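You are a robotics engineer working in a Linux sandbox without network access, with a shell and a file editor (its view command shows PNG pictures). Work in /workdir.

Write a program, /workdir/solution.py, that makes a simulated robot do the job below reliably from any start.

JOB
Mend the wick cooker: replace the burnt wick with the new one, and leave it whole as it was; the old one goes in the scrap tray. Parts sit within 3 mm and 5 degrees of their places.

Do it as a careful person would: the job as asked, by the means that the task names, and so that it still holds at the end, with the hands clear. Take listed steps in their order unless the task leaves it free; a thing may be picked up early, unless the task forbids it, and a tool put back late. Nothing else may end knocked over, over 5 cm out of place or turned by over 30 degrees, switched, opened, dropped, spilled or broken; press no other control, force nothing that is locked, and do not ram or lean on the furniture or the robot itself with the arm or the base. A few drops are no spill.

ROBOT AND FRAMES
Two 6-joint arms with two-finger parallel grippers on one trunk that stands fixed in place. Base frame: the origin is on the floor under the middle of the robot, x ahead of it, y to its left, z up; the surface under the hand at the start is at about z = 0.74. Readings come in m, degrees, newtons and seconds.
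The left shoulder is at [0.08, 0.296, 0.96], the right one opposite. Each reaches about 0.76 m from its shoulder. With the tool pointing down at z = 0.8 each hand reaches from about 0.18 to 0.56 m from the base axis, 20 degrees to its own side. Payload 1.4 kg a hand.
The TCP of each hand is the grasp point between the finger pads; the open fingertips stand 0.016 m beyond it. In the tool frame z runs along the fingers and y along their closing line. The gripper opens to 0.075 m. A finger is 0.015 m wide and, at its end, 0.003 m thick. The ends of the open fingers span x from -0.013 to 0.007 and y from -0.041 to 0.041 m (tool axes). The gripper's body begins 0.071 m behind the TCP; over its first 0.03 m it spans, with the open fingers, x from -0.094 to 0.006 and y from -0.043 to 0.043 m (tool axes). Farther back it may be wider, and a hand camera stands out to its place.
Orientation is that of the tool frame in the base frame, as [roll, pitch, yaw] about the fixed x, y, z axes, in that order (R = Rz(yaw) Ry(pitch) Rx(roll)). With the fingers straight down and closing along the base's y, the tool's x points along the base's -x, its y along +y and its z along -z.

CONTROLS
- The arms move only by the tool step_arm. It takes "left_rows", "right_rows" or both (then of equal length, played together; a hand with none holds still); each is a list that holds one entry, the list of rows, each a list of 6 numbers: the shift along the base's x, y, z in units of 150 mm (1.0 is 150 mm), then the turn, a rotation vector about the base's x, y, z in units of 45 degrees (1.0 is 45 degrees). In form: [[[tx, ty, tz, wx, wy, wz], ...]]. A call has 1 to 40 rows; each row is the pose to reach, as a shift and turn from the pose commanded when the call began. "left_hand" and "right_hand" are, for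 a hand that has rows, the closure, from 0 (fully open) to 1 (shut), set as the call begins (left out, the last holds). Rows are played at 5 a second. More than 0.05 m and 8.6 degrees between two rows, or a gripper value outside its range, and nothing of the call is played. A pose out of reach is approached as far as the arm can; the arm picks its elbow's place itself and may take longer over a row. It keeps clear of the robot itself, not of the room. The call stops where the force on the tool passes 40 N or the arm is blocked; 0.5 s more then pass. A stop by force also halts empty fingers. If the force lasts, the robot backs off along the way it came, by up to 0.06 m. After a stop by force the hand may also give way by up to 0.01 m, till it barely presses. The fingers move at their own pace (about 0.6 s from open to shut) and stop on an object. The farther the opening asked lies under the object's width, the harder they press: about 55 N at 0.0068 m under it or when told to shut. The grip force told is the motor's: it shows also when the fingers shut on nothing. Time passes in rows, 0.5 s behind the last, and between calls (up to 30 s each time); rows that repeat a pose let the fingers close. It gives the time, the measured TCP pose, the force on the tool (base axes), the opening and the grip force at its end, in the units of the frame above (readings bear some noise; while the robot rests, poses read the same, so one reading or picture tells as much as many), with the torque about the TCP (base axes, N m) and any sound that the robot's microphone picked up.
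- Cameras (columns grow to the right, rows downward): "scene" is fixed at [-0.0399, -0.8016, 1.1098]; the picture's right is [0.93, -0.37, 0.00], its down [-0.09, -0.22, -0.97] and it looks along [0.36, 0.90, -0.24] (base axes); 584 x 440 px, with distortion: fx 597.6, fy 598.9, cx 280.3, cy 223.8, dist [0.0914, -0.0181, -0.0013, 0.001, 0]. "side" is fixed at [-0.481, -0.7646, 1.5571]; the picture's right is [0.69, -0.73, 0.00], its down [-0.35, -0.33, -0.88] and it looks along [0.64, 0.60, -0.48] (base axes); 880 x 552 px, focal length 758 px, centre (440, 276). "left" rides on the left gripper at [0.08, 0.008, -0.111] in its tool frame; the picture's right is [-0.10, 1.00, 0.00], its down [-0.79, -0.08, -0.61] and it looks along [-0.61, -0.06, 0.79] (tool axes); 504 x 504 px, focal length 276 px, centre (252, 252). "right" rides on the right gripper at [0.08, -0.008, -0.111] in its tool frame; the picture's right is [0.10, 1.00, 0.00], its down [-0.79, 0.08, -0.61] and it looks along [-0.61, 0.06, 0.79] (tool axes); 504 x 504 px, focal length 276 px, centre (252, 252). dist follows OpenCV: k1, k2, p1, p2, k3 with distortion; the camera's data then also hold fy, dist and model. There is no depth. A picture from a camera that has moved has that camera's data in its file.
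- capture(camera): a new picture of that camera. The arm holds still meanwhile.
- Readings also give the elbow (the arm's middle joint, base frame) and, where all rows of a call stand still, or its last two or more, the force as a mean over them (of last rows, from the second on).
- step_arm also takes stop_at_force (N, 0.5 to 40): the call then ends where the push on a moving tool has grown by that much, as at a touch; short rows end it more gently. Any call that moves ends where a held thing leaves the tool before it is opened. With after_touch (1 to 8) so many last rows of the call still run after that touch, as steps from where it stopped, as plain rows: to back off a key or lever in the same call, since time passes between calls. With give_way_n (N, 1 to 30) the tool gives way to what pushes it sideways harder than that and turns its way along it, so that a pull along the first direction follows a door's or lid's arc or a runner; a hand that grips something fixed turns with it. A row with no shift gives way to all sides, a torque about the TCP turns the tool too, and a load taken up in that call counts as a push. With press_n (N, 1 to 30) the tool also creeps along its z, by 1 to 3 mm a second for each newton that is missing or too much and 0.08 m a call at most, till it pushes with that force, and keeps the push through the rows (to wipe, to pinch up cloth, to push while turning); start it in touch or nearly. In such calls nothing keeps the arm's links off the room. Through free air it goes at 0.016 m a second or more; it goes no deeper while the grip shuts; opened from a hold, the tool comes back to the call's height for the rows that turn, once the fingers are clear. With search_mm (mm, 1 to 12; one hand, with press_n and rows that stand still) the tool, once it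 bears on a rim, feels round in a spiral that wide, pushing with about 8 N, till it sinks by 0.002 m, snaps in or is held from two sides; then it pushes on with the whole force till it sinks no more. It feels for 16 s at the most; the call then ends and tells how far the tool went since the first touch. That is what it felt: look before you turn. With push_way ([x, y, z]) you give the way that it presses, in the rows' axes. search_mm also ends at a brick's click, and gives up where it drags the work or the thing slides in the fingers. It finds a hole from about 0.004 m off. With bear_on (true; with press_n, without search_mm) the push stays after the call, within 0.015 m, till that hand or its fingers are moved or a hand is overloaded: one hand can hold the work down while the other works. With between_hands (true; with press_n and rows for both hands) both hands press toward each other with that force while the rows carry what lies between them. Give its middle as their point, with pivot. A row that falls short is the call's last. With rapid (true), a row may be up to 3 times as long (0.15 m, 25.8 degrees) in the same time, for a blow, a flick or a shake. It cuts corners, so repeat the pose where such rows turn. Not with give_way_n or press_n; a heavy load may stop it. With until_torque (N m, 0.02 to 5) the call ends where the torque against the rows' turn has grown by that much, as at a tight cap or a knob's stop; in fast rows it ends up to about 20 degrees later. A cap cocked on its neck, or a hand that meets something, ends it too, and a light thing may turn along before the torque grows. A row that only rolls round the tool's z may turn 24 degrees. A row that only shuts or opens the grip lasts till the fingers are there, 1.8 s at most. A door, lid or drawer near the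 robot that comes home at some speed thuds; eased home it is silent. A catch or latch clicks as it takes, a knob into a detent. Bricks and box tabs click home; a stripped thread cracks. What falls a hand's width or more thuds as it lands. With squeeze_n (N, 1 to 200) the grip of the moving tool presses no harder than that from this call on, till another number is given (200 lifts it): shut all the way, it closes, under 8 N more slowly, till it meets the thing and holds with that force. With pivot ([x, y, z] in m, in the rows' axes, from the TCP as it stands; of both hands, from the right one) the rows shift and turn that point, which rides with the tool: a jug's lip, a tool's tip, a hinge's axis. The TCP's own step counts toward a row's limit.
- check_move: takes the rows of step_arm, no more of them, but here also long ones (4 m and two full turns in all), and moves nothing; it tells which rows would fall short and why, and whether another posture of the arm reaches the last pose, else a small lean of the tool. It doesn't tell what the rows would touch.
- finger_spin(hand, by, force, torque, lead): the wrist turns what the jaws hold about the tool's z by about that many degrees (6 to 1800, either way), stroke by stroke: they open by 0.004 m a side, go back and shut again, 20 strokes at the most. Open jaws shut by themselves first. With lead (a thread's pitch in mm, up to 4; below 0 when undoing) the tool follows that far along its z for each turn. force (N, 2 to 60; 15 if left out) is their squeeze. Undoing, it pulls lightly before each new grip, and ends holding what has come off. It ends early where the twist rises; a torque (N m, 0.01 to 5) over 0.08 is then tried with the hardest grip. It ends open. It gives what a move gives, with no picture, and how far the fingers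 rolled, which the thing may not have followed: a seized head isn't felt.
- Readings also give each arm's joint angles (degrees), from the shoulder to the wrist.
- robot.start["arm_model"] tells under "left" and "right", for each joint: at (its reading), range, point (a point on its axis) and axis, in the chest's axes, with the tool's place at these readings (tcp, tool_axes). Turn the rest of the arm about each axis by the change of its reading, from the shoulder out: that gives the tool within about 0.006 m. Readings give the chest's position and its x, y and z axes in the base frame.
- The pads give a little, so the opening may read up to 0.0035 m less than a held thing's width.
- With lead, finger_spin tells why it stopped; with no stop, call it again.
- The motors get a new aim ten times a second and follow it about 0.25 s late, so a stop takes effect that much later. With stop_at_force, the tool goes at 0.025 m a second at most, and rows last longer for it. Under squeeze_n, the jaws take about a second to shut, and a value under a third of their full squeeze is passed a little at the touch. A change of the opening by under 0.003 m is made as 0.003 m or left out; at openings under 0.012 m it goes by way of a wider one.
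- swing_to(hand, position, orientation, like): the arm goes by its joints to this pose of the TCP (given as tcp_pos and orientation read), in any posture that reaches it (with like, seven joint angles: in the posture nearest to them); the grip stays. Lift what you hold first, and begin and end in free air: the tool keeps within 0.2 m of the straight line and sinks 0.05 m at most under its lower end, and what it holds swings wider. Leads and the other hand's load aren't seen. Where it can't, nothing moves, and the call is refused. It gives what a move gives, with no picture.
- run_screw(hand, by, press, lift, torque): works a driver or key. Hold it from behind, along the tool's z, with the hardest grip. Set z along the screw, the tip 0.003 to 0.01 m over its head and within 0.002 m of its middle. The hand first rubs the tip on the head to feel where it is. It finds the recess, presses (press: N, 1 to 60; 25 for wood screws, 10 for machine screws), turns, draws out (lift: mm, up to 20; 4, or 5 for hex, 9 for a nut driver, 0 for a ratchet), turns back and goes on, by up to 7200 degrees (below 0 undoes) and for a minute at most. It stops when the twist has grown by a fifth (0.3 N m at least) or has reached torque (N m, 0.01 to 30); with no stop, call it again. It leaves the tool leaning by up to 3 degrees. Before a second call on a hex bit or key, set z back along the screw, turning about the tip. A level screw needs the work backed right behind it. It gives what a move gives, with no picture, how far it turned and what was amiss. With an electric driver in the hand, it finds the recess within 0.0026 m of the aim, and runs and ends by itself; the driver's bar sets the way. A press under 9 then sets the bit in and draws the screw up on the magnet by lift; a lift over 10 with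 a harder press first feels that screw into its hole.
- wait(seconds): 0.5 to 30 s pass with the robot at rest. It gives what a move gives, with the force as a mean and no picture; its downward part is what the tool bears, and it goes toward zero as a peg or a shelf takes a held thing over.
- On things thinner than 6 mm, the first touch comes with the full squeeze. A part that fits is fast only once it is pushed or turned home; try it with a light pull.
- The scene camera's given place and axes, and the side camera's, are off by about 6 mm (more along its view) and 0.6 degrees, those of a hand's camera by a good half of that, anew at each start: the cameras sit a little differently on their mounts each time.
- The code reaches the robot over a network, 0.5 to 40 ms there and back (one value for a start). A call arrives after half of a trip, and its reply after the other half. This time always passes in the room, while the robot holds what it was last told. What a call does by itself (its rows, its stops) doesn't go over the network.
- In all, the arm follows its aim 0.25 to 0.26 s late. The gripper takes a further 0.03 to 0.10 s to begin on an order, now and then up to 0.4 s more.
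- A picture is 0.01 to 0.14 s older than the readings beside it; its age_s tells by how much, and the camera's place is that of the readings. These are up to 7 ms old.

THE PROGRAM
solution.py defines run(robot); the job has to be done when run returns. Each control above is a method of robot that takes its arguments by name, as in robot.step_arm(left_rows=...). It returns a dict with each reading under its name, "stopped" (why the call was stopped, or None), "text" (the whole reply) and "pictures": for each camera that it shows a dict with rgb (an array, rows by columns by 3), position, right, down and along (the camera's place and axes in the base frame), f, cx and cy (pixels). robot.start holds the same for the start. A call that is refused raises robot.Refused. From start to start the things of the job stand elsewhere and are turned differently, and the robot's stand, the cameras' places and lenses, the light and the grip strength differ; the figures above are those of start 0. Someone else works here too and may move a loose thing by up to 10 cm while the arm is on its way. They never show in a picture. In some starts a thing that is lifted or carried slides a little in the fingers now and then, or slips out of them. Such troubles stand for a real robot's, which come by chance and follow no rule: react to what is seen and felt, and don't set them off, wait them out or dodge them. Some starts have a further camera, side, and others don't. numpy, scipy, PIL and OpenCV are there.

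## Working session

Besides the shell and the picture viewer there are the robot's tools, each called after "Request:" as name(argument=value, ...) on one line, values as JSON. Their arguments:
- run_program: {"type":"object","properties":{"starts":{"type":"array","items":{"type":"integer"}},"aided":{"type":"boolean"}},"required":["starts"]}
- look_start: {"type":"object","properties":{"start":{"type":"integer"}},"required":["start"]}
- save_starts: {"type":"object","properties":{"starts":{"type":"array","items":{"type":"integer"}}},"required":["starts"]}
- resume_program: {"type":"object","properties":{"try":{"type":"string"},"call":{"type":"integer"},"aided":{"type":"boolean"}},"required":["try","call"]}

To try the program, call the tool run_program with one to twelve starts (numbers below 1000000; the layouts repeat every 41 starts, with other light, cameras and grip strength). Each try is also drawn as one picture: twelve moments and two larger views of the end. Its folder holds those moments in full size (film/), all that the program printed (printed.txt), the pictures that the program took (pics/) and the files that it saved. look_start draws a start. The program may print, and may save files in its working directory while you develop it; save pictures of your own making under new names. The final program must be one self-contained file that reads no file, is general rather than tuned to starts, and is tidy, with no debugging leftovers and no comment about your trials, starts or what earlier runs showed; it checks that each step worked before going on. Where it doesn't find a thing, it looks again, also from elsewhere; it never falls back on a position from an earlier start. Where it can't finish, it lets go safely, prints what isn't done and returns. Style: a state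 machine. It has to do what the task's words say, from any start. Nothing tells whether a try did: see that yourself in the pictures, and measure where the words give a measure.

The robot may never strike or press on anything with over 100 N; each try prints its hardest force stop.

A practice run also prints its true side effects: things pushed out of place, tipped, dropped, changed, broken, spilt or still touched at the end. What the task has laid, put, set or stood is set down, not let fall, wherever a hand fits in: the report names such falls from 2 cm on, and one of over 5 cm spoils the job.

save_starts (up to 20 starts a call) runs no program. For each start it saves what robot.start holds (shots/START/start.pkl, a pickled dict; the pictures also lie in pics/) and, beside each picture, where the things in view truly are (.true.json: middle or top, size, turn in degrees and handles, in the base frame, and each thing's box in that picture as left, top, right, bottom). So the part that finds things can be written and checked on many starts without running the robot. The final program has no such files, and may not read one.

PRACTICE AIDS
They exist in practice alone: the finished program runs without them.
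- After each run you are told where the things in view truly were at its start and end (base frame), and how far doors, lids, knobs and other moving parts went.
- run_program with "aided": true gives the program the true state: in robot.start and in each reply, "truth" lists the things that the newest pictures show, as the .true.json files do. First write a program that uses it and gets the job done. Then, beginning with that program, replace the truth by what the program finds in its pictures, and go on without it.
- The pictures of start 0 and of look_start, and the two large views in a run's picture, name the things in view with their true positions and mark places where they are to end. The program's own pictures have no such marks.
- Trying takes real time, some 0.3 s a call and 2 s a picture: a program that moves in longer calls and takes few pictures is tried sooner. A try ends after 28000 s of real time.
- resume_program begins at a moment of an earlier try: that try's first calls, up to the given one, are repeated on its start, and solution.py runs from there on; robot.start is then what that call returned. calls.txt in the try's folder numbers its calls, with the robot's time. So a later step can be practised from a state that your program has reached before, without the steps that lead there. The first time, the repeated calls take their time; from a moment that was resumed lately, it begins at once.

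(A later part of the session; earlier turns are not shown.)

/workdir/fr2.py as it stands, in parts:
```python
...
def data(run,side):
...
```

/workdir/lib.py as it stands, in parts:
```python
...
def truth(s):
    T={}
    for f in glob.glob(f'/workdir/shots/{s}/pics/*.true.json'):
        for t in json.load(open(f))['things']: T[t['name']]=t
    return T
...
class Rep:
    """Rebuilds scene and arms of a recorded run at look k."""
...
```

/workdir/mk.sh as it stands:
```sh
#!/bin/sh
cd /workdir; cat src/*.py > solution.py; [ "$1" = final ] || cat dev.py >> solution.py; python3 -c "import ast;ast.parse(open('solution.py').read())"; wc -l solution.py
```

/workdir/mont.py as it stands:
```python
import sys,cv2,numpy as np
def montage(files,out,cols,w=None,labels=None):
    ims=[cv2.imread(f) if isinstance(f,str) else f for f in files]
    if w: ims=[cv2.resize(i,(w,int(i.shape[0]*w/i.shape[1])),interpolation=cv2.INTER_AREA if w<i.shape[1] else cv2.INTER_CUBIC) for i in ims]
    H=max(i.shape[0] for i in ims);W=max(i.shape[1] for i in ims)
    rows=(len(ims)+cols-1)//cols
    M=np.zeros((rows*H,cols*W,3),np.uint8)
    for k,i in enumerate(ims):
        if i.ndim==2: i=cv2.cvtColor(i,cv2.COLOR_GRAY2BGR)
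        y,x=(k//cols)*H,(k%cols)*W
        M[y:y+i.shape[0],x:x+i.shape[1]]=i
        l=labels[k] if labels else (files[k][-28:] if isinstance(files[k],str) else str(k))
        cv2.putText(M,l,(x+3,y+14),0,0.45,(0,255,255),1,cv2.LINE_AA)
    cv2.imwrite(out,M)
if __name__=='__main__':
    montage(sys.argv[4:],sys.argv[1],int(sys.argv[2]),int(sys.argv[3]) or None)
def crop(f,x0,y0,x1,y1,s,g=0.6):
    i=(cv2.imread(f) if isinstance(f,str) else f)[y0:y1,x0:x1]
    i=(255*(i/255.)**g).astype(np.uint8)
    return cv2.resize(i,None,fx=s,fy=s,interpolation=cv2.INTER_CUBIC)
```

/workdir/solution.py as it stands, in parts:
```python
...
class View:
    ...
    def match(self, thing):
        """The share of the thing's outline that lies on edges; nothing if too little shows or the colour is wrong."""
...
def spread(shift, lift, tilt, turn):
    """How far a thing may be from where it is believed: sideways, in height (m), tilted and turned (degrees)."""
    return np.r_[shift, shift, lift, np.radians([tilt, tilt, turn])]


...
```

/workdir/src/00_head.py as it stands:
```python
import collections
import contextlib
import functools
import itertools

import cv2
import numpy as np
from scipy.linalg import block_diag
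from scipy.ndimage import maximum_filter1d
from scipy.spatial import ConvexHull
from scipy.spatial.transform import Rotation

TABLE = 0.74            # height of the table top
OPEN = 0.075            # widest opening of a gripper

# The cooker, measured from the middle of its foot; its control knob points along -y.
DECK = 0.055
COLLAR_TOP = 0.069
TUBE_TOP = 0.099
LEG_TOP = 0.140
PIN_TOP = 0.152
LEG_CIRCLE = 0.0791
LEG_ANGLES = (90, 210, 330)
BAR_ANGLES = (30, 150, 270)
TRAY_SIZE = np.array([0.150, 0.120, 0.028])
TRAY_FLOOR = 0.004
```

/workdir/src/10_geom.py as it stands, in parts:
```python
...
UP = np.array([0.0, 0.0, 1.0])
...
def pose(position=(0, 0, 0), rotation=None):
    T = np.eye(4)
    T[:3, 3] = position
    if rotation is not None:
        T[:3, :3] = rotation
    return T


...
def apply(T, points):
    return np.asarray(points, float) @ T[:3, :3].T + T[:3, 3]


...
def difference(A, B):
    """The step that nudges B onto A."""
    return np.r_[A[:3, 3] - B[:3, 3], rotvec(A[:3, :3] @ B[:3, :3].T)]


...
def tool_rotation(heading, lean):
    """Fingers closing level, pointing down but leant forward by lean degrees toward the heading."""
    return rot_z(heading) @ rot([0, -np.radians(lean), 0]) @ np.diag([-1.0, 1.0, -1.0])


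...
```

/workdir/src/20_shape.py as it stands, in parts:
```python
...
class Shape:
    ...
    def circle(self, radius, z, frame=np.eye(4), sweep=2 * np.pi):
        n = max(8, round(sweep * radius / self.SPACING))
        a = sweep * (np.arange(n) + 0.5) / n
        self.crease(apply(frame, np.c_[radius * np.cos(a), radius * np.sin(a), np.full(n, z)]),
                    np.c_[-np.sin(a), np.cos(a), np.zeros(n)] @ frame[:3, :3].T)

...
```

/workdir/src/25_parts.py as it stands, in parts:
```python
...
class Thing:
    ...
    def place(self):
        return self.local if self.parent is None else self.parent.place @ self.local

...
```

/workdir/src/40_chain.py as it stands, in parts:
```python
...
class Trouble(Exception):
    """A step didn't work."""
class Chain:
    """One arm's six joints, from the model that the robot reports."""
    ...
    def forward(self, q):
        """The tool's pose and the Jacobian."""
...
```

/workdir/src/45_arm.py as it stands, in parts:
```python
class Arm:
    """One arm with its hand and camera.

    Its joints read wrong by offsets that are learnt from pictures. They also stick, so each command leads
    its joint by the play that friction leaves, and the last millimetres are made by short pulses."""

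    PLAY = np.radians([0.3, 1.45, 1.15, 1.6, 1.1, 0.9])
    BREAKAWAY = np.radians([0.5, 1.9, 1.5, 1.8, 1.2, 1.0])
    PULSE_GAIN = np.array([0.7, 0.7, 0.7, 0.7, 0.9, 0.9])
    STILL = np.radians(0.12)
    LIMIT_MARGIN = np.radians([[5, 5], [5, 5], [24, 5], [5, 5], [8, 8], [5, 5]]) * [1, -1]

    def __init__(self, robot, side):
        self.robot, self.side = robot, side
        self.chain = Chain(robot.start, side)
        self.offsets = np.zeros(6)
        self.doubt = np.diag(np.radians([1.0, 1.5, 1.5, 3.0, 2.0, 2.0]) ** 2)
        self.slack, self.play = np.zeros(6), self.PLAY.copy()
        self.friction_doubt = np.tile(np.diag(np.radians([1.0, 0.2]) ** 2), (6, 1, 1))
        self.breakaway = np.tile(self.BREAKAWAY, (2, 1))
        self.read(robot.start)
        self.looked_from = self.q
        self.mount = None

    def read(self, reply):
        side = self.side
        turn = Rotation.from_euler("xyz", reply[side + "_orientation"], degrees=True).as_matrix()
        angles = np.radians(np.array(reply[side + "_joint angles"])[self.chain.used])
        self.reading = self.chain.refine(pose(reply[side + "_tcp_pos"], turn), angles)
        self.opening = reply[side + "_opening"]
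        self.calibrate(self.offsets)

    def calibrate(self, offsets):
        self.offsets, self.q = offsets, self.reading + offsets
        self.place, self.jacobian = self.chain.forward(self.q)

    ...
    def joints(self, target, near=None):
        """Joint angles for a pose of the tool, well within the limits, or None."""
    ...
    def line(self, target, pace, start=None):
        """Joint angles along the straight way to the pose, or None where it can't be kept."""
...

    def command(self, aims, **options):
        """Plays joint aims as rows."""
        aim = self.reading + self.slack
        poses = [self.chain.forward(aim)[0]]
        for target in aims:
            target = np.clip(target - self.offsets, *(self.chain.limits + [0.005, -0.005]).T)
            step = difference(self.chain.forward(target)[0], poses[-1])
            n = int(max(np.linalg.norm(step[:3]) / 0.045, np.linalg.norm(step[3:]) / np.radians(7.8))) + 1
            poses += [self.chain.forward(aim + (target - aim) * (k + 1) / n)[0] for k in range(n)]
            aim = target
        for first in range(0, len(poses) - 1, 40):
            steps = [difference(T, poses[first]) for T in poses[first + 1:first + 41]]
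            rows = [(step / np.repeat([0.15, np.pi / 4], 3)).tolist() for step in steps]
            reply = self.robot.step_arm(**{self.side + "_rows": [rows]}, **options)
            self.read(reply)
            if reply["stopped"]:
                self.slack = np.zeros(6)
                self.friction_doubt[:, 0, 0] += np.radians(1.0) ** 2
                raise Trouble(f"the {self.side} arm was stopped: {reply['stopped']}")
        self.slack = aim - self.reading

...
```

```bash
cd /workdir; cat > plot.py <<'EOF'
import cv2,numpy as np
COL=[(200,60,0),(0,0,220),(0,160,0),(160,0,160),(0,160,200),(90,90,90)]
def scatter(sets,title,W=400,H=300,ylim=None):
    im=np.full((H,W,3),255,np.uint8); X=np.concatenate([s[0] for s in sets]); Y=np.concatenate([s[1] for s in sets])
    x0,x1=X.min(),X.max()+1e-9; y0,y1=ylim or (Y.min(),Y.max()+1e-9)
    f=lambda x,y:(int(30+(x-x0)/(x1-x0)*(W-40)),int(H-20-(y-y0)/(y1-y0)*(H-40)))
    for y in np.arange(np.ceil(y0),y1+1e-6,1 if y1-y0<12 else 5): cv2.line(im,f(x0,y),f(x1,y),(225,225,225)); cv2.putText(im,'%g'%y,(2,f(0,y)[1]+4),0,.35,(0,0,0))
    for k,(xs,ys) in enumerate(sets):
        for x,y in zip(xs,ys): cv2.circle(im,f(x,y),2,COL[k%6],-1)
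    cv2.putText(im,f'{title}  x {x0:.2f}..{x1:.2f}',(30,12),0,.45,(0,0,0)); return im
def grid(ims,c,out='/workdir/v/a.png'):
    ims=ims+[np.full_like(ims[0],255)]*(-len(ims)%c); cv2.imwrite(out,np.vstack([np.hstack(ims[i:i+c]) for i in range(0,len(ims),c)]))
EOF
python3 - <<'EOF'
from fr2 import *
from plot import *
DD=[data(r,'left') for r in ('010_start44','010_start54','010_start62','010_start43')]
ims=[]
for j in (1,2,3,4):
    ds=[D[j][D[j][:,3]<0] for D in DD]
    for name,f in (('q',lambda d:np.degrees(d[:,4+j])),('g',lambda d:d[:,2]),('pitch',lambda d:np.degrees(d[:,5:8].sum(1))),('speed',lambda d:d[:,10])):
        ims.append(scatter([(f(d),d[:,0]) for d in ds],f'j{j+1} vs {name}',ylim=(-3,3)))
grid(ims,4)
EOF
```

```text
(no output)
```

View /workdir/v/a.png

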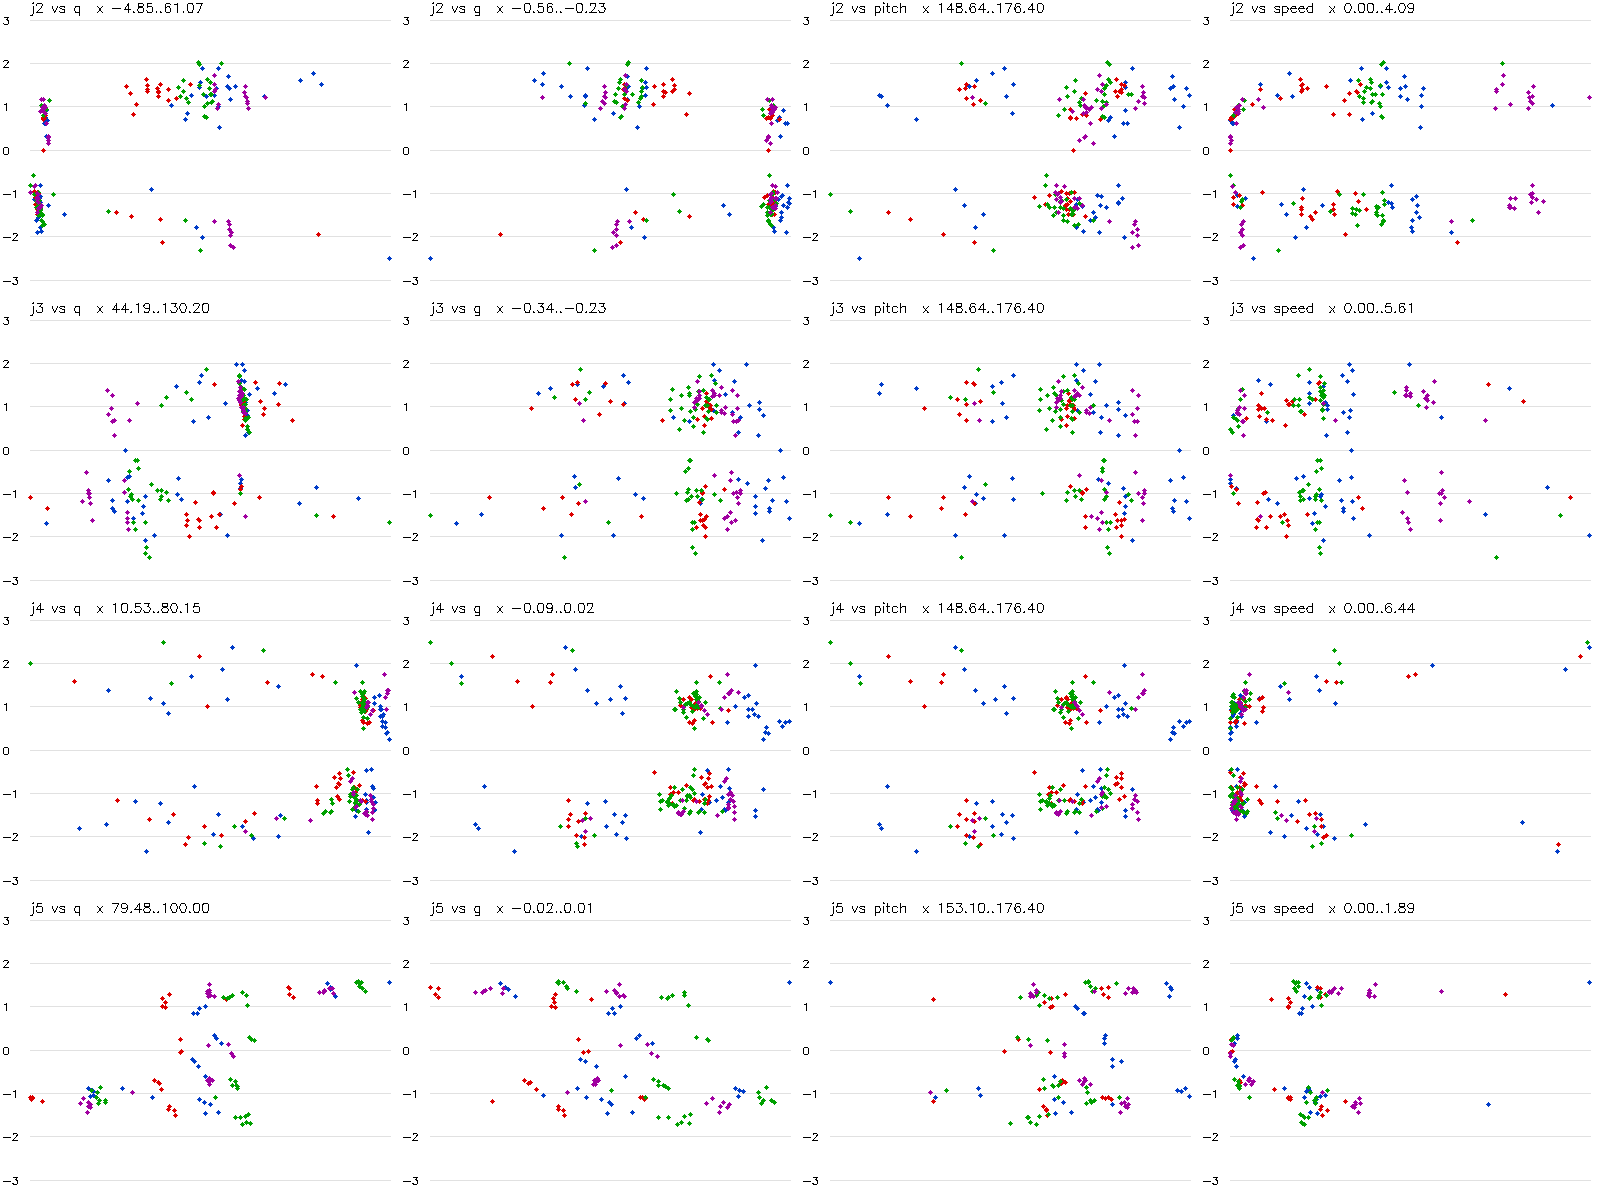

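```bash
cd /workdir; python3 - <<'EOF'
from lib import *
import collections,re
c=collections.Counter()
for run in ('010_start44','010_start54','010_start62','010_start43'):
    for n,k,r,l in Rep(run).rec['calls']:
        for line in r['text'].split('\n'):
            if not re.match(r'(left_|right_|time_s|chest)',line): c[re.sub(r'-?\d+\.?\d*','#',line)]+=1
for k,v in c.most_common(): print(v,k[:300])
EOF
grep -rhi "short" runs/00[4-7]*/printed.txt runs/00[4-7]*/*.txt | cut -c1-400 | sort | uniq -c | sort -rn | head -5
cat > /tmp/exp.py <<'EOF'

import pickle
def run(robot):
    arm=Arm(robot,'left'); ch=arm.chain; C=[ch.forward(arm.reading)[0]]
    def cmd(aims):
        rows=[(difference(ch.forward(a)[0],C[0])/np.repeat([0.15,np.pi/4],3)).tolist() for a in aims]
        r=robot.step_arm(left_rows=[rows]); C[0]=ch.forward(aims[-1])[0]; arm.read(r); return r
    goal=arm.joints(pose([0.47,0.25,0.97],tool_rotation(-6,20)))
    cmd(list(np.linspace(arm.q,goal,25)[1:])+[goal]*3)
    rng=np.random.default_rng(0); out=[]
    play=np.radians([0.35,1.6,1.2,1.3,1.1,1.1])
    for k in range(480):
        j=k%6; shape=(k//6)%4; s=np.sign(goal[j]-arm.q[j]+rng.normal()*0.01); e=np.eye(6)[j]*s; q=arm.q
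        h=play[j]+np.radians(rng.uniform(*[(0.2,1.8),(0.1,1.4),(0,0.9),(0,0.8)][shape]))*(1.3 if j==1 else 1)
        pre=q+e*0.75*play[j]; top=q+e*h
        aims=[[q,top,q],[pre,pre,top,q],[pre,pre,top,top,q],[pre,pre,top,top,top,top,q]][shape]
        cmd(aims); out.append((j,shape,s,h,arm.q-q))
    pickle.dump(out,open('pulses.pkl','wb'))
EOF
cat src/00_head.py src/10_geom.py src/40_chain.py src/45_arm.py /tmp/exp.py > solution.py
```

```text
520 left joints allow a turn about the tool's z of: [#, #]
330 right joints allow a turn about the tool's z of: [#, #]
2 stopped in row # (left hand): the held thing left the tool; the commanded pose is now the measured one
      2 {'stopped': None, 'text': 'right hand would fall short: row 1 (row 1: joint 4 at its end (1 is at the shoulder); short by 0.35 m and 0.0 degrees; no clear posture reaches the last pose from here)', 'right hand would fall short': 'row 1 (row 1: joint 4 at its end (1 is at the shoulder); short by 0.35 m and 0.0 degrees; no clear posture reaches the last pose from here)', 'truth': [{'name': 'wick coo
```

Request:
run_program(starts=[44], aided=true)

```text
start 44: the program ran to its end; ended at 723 s after 481 calls; force stops 0; side effects: none; picture: runs/011_start44/film.png
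truly, at the start (base frame, m): wick cooker middle [0.461, 0.144, 0.816], turned -123.0 degrees; new wick middle [0.555, -0.217, 0.765], turned -53.0 degrees; burner chimney middle [0.468, 0.14, 0.844], turned -123.0 degrees; pan support middle [0.468, 0.14, 0.897], turned -123.0 degrees; burnt wick middle [0.468, 0.14, 0.82], turned -123.0 degrees; stove scrap top [0.4, -0.18, 0.744], turned -90.0 degrees; scrap tray middle [0.4, -0.18, 0.754], turned -90.0 degrees
truly, at the end (base frame, m): wick cooker middle [0.461, 0.144, 0.816], turned -123.0 degrees; new wick middle [0.555, -0.217, 0.765], turned -53.0 degrees; burner chimney middle [0.468, 0.14, 0.844], turned -123.0 degrees; pan support middle [0.468, 0.14, 0.897], turned -123.0 degrees; burnt wick middle [0.468, 0.14, 0.82], turned -123.0 degrees; stove scrap top [0.4, -0.18, 0.744], turned -90.0 degrees; scrap tray middle [0.4, -0.18, 0.754], turned -90.0 degrees; cooker leaflet middle [0.829, 0.051, 0.873], turned -83.0 degrees
```

```bash
cd /workdir; ./mk.sh; python3 - <<'EOF'
from plot import *
import pickle,glob
P=pickle.load(open(sorted(glob.glob('runs/011*/pulses.pkl'))[-1],'rb'))
ims=[]
for j in range(6):
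    for sh in range(4):
        sets=[]
        for sg in (1,-1):
            d=[(np.degrees(h),np.degrees(dq[j])*s*5) for jj,shape,s,h,dq in P if jj==j and shape==sh and s==sg]
            sets.append(np.array(d).T)
        ims.append(scatter(sets,f'j{j+1} shape {sh} (y=deg*5)',H=220,ylim=(0,6)))
    print(j,np.degrees(np.sqrt(np.mean([dq**2 for jj,shape,s,h,dq in P if jj==j],0))).round(2))
grid(ims,4)
EOF
```

```text
1699 solution.py
0 [0.24 0.02 0.03 0.02 0.04 0.04]
1 [0.09 0.41 0.04 0.03 0.02 0.04]
2 [0.06 0.03 0.45 0.04 0.02 0.03]
3 [0.06 0.03 0.03 0.53 0.01 0.03]
4 [0.06 0.02 0.03 0.03 0.43 0.03]
5 [0.06 0.02 0.03 0.02 0.05 0.54]
```

View /workdir/v/a.png

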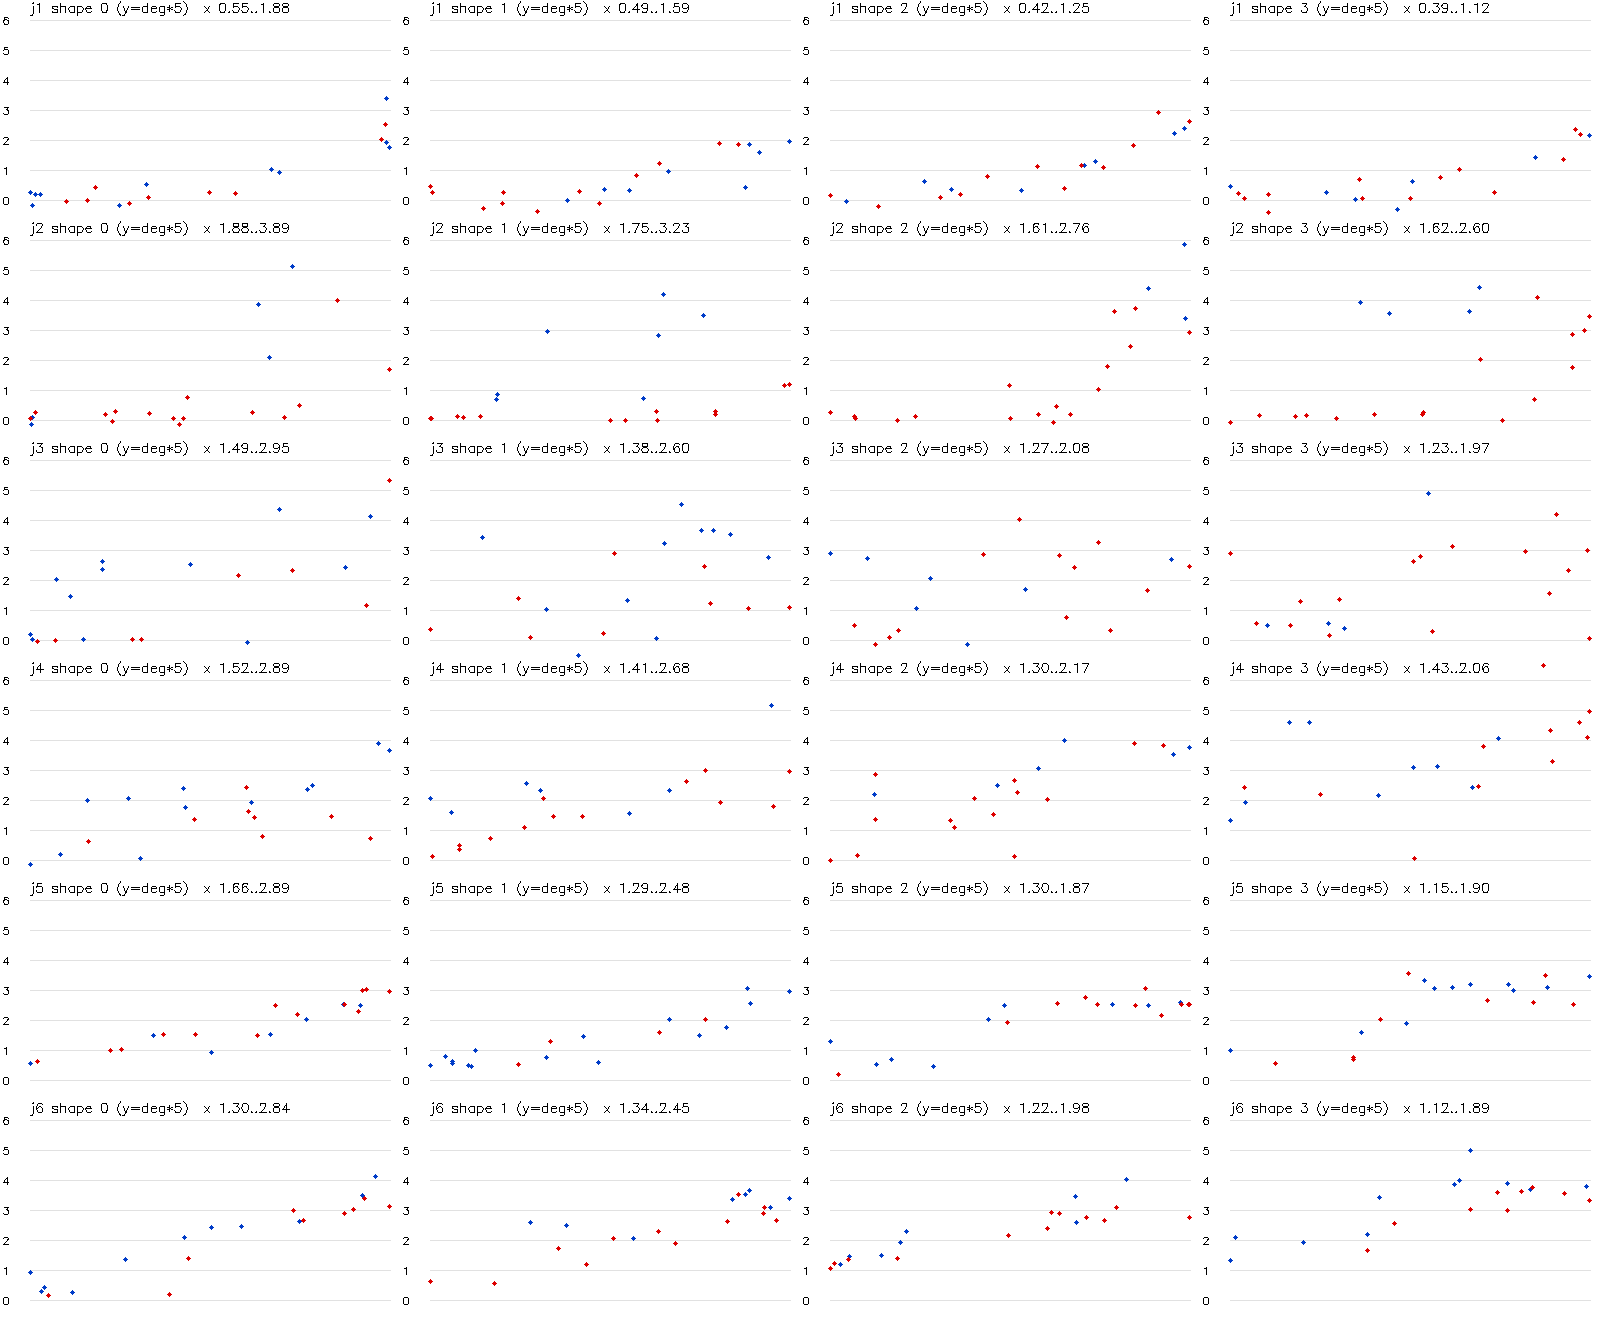

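```bash
cd /workdir; cp -r src old/src1; python3 - <<'EOF'
s=open('src/45_arm.py').read()
head='''class Arm:
    """One arm with its hand and camera.

    Its joints read wrong by offsets that are learnt from pictures. They also sag and stick, so each command
    leads its joint by what the load and the friction take, and the last millimetres are made by short pulses."""

    PLAY = np.radians([0.45, 0.15, 1.15, 1.2, 1.1, 1.0])            # what friction takes from a moving joint
    PLAY_PER_LEVER = np.radians([0, 3.6, 0, 0, 0, 0])
    SAG_PER_LEVER = np.radians([0, 0.6, 0, 0, 0, 0])
    COMPLIANCE = 1 / np.array([80, 80, 80, 14, 10, 10])             # radians per N m
    BREAKAWAY = np.array([2.5, 1.55, 1.45, 1.2, 1.25, 1.35])        # the least pulse that moves a joint, in plays
    PULSE_GAIN = np.array([0.65, 0.8, 0.6, 0.42, 0.42, 0.5])
    PULSE_SCATTER = np.radians([0.09, 0.3, 0.24, 0.12, 0.05, 0.08])
    LONGEST_PULSE = np.radians(0.7)
    STILL = np.radians(0.12)
    LIMIT_MARGIN = np.radians([[5, 5], [5, 5], [24, 5], [5, 5], [8, 8], [5, 5]]) * [1, -1]

    def __init__(self, robot, side):
        self.robot, self.side = robot, side
        self.chain = Chain(robot.start, side)
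        self.offsets = np.zeros(6)
        self.doubt = np.diag(np.radians([1.0, 1.5, 1.5, 3.0, 2.0, 2.0]) ** 2)
        self.read(robot.start)
        self.aim, self.looked_from = self.reading, self.q
        self.stuck = np.zeros(6)
        self.mount = self.load = None

'''
i=s.index('    def read(self, reply):'); j=s.index('    def command(self, aims')
tail='''    def friction(self, q):
        """The lead that holds the arm and its load at q, and the further lead that keeps each joint moving."""
        tool, jacobian = self.chain.forward(q)
        sag = self.SAG_PER_LEVER * jacobian[2]
        if self.load:
            lift = self.load.weight * UP
            sag = sag + self.COMPLIANCE * (np.r_[lift, np.cross(tool[:3, :3] @ self.load.local[:3, 3], lift)] @ jacobian)
        return sag, self.PLAY + self.PLAY_PER_LEVER * np.abs(jacobian[2])

    def command(self, aims, **options):
        """Plays joint aims as rows."""
        joints, poses = [self.aim], [self.chain.forward(self.aim)[0]]
        for aim in aims:
            aim = np.clip(aim - self.offsets, *(self.chain.limits + [0.005, -0.005]).T)
            step = difference(self.chain.forward(aim)[0], poses[-1])
            n = int(max(np.linalg.norm(step[:3]) / 0.045, np.linalg.norm(step[3:]) / np.radians(7.8))) + 1
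            for q in np.linspace(joints[-1], aim, n + 1)[1:]:
                joints.append(q)
                poses.append(self.chain.forward(q)[0])
        for first in range(0, len(poses) - 1, 40):
            steps = [difference(T, poses[first]) for T in poses[first + 1:first + 41]]
            rows = [(step / np.repeat([0.15, np.pi / 4], 3)).tolist() for step in steps]
            reply = self.robot.step_arm(**{self.side + "_rows": [rows]}, **options)
            self.read(reply)
            self.aim = joints[first + len(rows)]
            if reply["stopped"] or "short" in reply["text"] or "commanded pose is now" in reply["text"]:
                self.aim = self.reading
                raise Trouble(f"the {self.side} arm {reply['stopped'] or 'fell short'}")

    def follow(self, path):
        """Runs along a list of joint angles and ends with the commands relaxed."""
        path = np.array([self.q, *path])
        ways = np.zeros_like(path)
        for joint in range(6):
            mark = 0
            for k in range(1, len(path)):
                change = path[k, joint] - path[mark, joint]
                if abs(change) > self.STILL:
                    ways[mark + 1:k + 1, joint], mark = np.sign(change), k
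            ways[mark + 1:, joint] = ways[mark, joint]
        ways[0] = 0.8 * ways[1]
        sags, plays = np.array([self.friction(q) for q in path]).swapaxes(0, 1)
        aims = list(path + sags + ways * plays)
        self.command(aims + [aims[-1], aims[-1], path[-1] + sags[-1]])

    def move(self, target, pace=0.01):
        path = self.line(target, pace)
        if path is None:
            raise Trouble(f"the {self.side} arm can't reach far enough")
        self.follow(path)

    def pulse(self, change):
        """Shifts the joints a little; where that is less than a stick-slip jump, by a brief command."""
        before, size = self.q, np.abs(change)
        sag, play = self.friction(before)
        way, brief = np.sign(change) * (size > np.radians(0.04)), size < self.LONGEST_PULSE
        lead = np.where(brief, self.BREAKAWAY * play + size / self.PULSE_GAIN, play + size) + self.stuck
        rest, push = before + sag, way * lead
        self.command([rest + push * ~brief] * (1 if brief.all() else 3) + [rest + push, rest + way * size / 2])
        idle = way * (self.q - before) < 0.3 * size
        self.stuck = np.where(way == 0, self.stuck, np.minimum(self.stuck + 0.2 * play, 0.8 * play) * idle)

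    def error(self, target, point=(0, 0, 0)):
        """The shift of a point of the tool, and the turn, that are missing to the pose."""
        return np.r_[apply(target, point) - apply(self.place, point), difference(target, self.place)[3:]]

    def miss(self, target, tolerance, point=(0, 0, 0)):
        """The largest of the errors, in tolerances."""
        return float(np.abs(self.error(target, point) / tolerance).max())

    def steer(self, target, tolerance, point=(0, 0, 0)):
        """One pulse toward the pose, by those joints that gain more than they scatter. False if none would."""
        moves, turns = self.jacobian[:3], self.jacobian[3:]
        effect = np.vstack([moves + np.cross(turns.T, self.place[:3, :3] @ point).T, turns]) / tolerance[:, None]
        error = self.error(target, point) / tolerance
        scatter = (np.linalg.norm(effect, axis=0) * self.PULSE_SCATTER) ** 2

        def option(used):
            change = np.linalg.lstsq(effect * used, error, rcond=None)[0] * used
            return np.sum((error - effect @ change) ** 2) + scatter @ used, change

        change = min(map(option, itertools.product((0, 1), repeat=6)), key=lambda pair: pair[0])[1]
        if change.any():
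            self.pulse(change * min(1, 0.04 / np.abs(change).max()))
        return change.any()

    def settle(self, target, tolerance, point=(0, 0, 0)):
        """Brings the tool, and above all the given point of it, to the pose."""
        if self.miss(target, COARSE, point) > 2:
            self.move(target, 0.008)
        for _ in range(8):
            if self.miss(target, tolerance, point) < 1 or not self.steer(target, tolerance, point):
                break

    def grip(self, opening, force=200, rows=5):
        closure = float(np.clip(1 - opening / OPEN, 0, 1))
        rest = self.q + self.friction(self.q)[0]
        self.command([rest] * rows, **{self.side + "_hand": closure}, squeeze_n=force)

'''
open('src/45_arm.py','w').write('''COARSE = spread(0.004, 0.005, 2, 3)
FINE = spread(0.0014, 0.002, 1.2, 1.5)
FINEST = spread(0.0007, 0.0025, 0.8, 0.6)


'''+head+s[i:j]+tail)
EOF
cat t4.py; python3 - <<'EOF'
from lib import *
for n in (0,2,13,39): print(n,{k:(v.get('middle') or v.get('top'),v.get('size'),v.get('turn')) for k,v in truth(n).items() if k not in ('burnt wick','pan support','burner chimney','stove scrap')})
EOF
```

```text
from lib import *
ims=[];lab=[]
for s in map(int,sys.argv[1:]):
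    T=truth(s)
    for h in('left','right'):
        t0=time.time(); sc=Scene(); a=Arm(Fake(s),h); v=sc.look(a); m,q=sc.measure_mount(v); d=difference(m,a.mount)*K; a.mount=m; v.update()
        out=f'{s} {h[0]} m{q:.2f}'
        out+=' g'+str([((g[:2,3]-T['burner chimney']['centre'][:2])*1e3).round() for g in colour_guesses(v,sc.cooker,.095,.05)]).replace('array','')
        if sc.find_cooker(v): p=sc.cooker.place; out+=f" cook {v.match(sc.cooker):.2f} {v.match(sc.support):.2f} {v.match(sc.chimney):.2f} {((p[:2,3]-T['burner chimney']['centre'][:2])*1e3).round()} {wrap(bearing(p[:,0])-T['wick cooker']['yaw']):.0f}"
        if sc.find_tray(v): p=sc.tray.place; out+=f" | tray {v.match(sc.tray):.2f} {((p[:2,3]-T['scrap tray']['centre'][:2])*1e3).round()} {wrap(bearing(p[:,0])-T['scrap tray']['yaw'],180):.0f}"
        if sc.find_part(v,sc.fresh,[np.eye(4)],(.45,0),.45): p=sc.fresh.place; out+=f" | wick {v.match(sc.fresh):.2f} {((p[:2,3]-T['new wick']['centre'][:2])*1e3).round()}"
        print(out,f'{time.time()-t0:.1f}s',flush=True); im=draw(v); im[...,0][v.patches>0]=255; ims.append(im); lab.append(f'{s}{h[0]}')
montage(ims[:20],'v/a.png',5,400,lab)
0 {'wick cooker': (None, [0.19, 0.205, 0.152], None), 'new wick': (None, [0.056, 0.056, 0.05], None), 'scrap tray': (None, [0.15, 0.12, 0.028], None), 'cooker leaflet': (None, [0.42, 0.193, 0.265], None)}
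2 {'wick cooker': (None, [0.19, 0.205, 0.152], None), 'new wick': (None, [0.056, 0.056, 0.05], None), 'scrap tray': (None, [0.15, 0.12, 0.028], None)}
13 {'wick cooker': (None, [0.19, 0.205, 0.152], None), 'new wick': (None, [0.056, 0.056, 0.05], None), 'scrap tray': (None, [0.15, 0.12, 0.028], None)}
39 {'wick cooker': (None, [0.19, 0.205, 0.152], None), 'new wick': (None, [0.056, 0.056, 0.05], None), 'scrap tray': (None, [0.15, 0.12, 0.028], None), 'cooker leaflet': (None, [0.42, 0.193, 0.265], None)}
```

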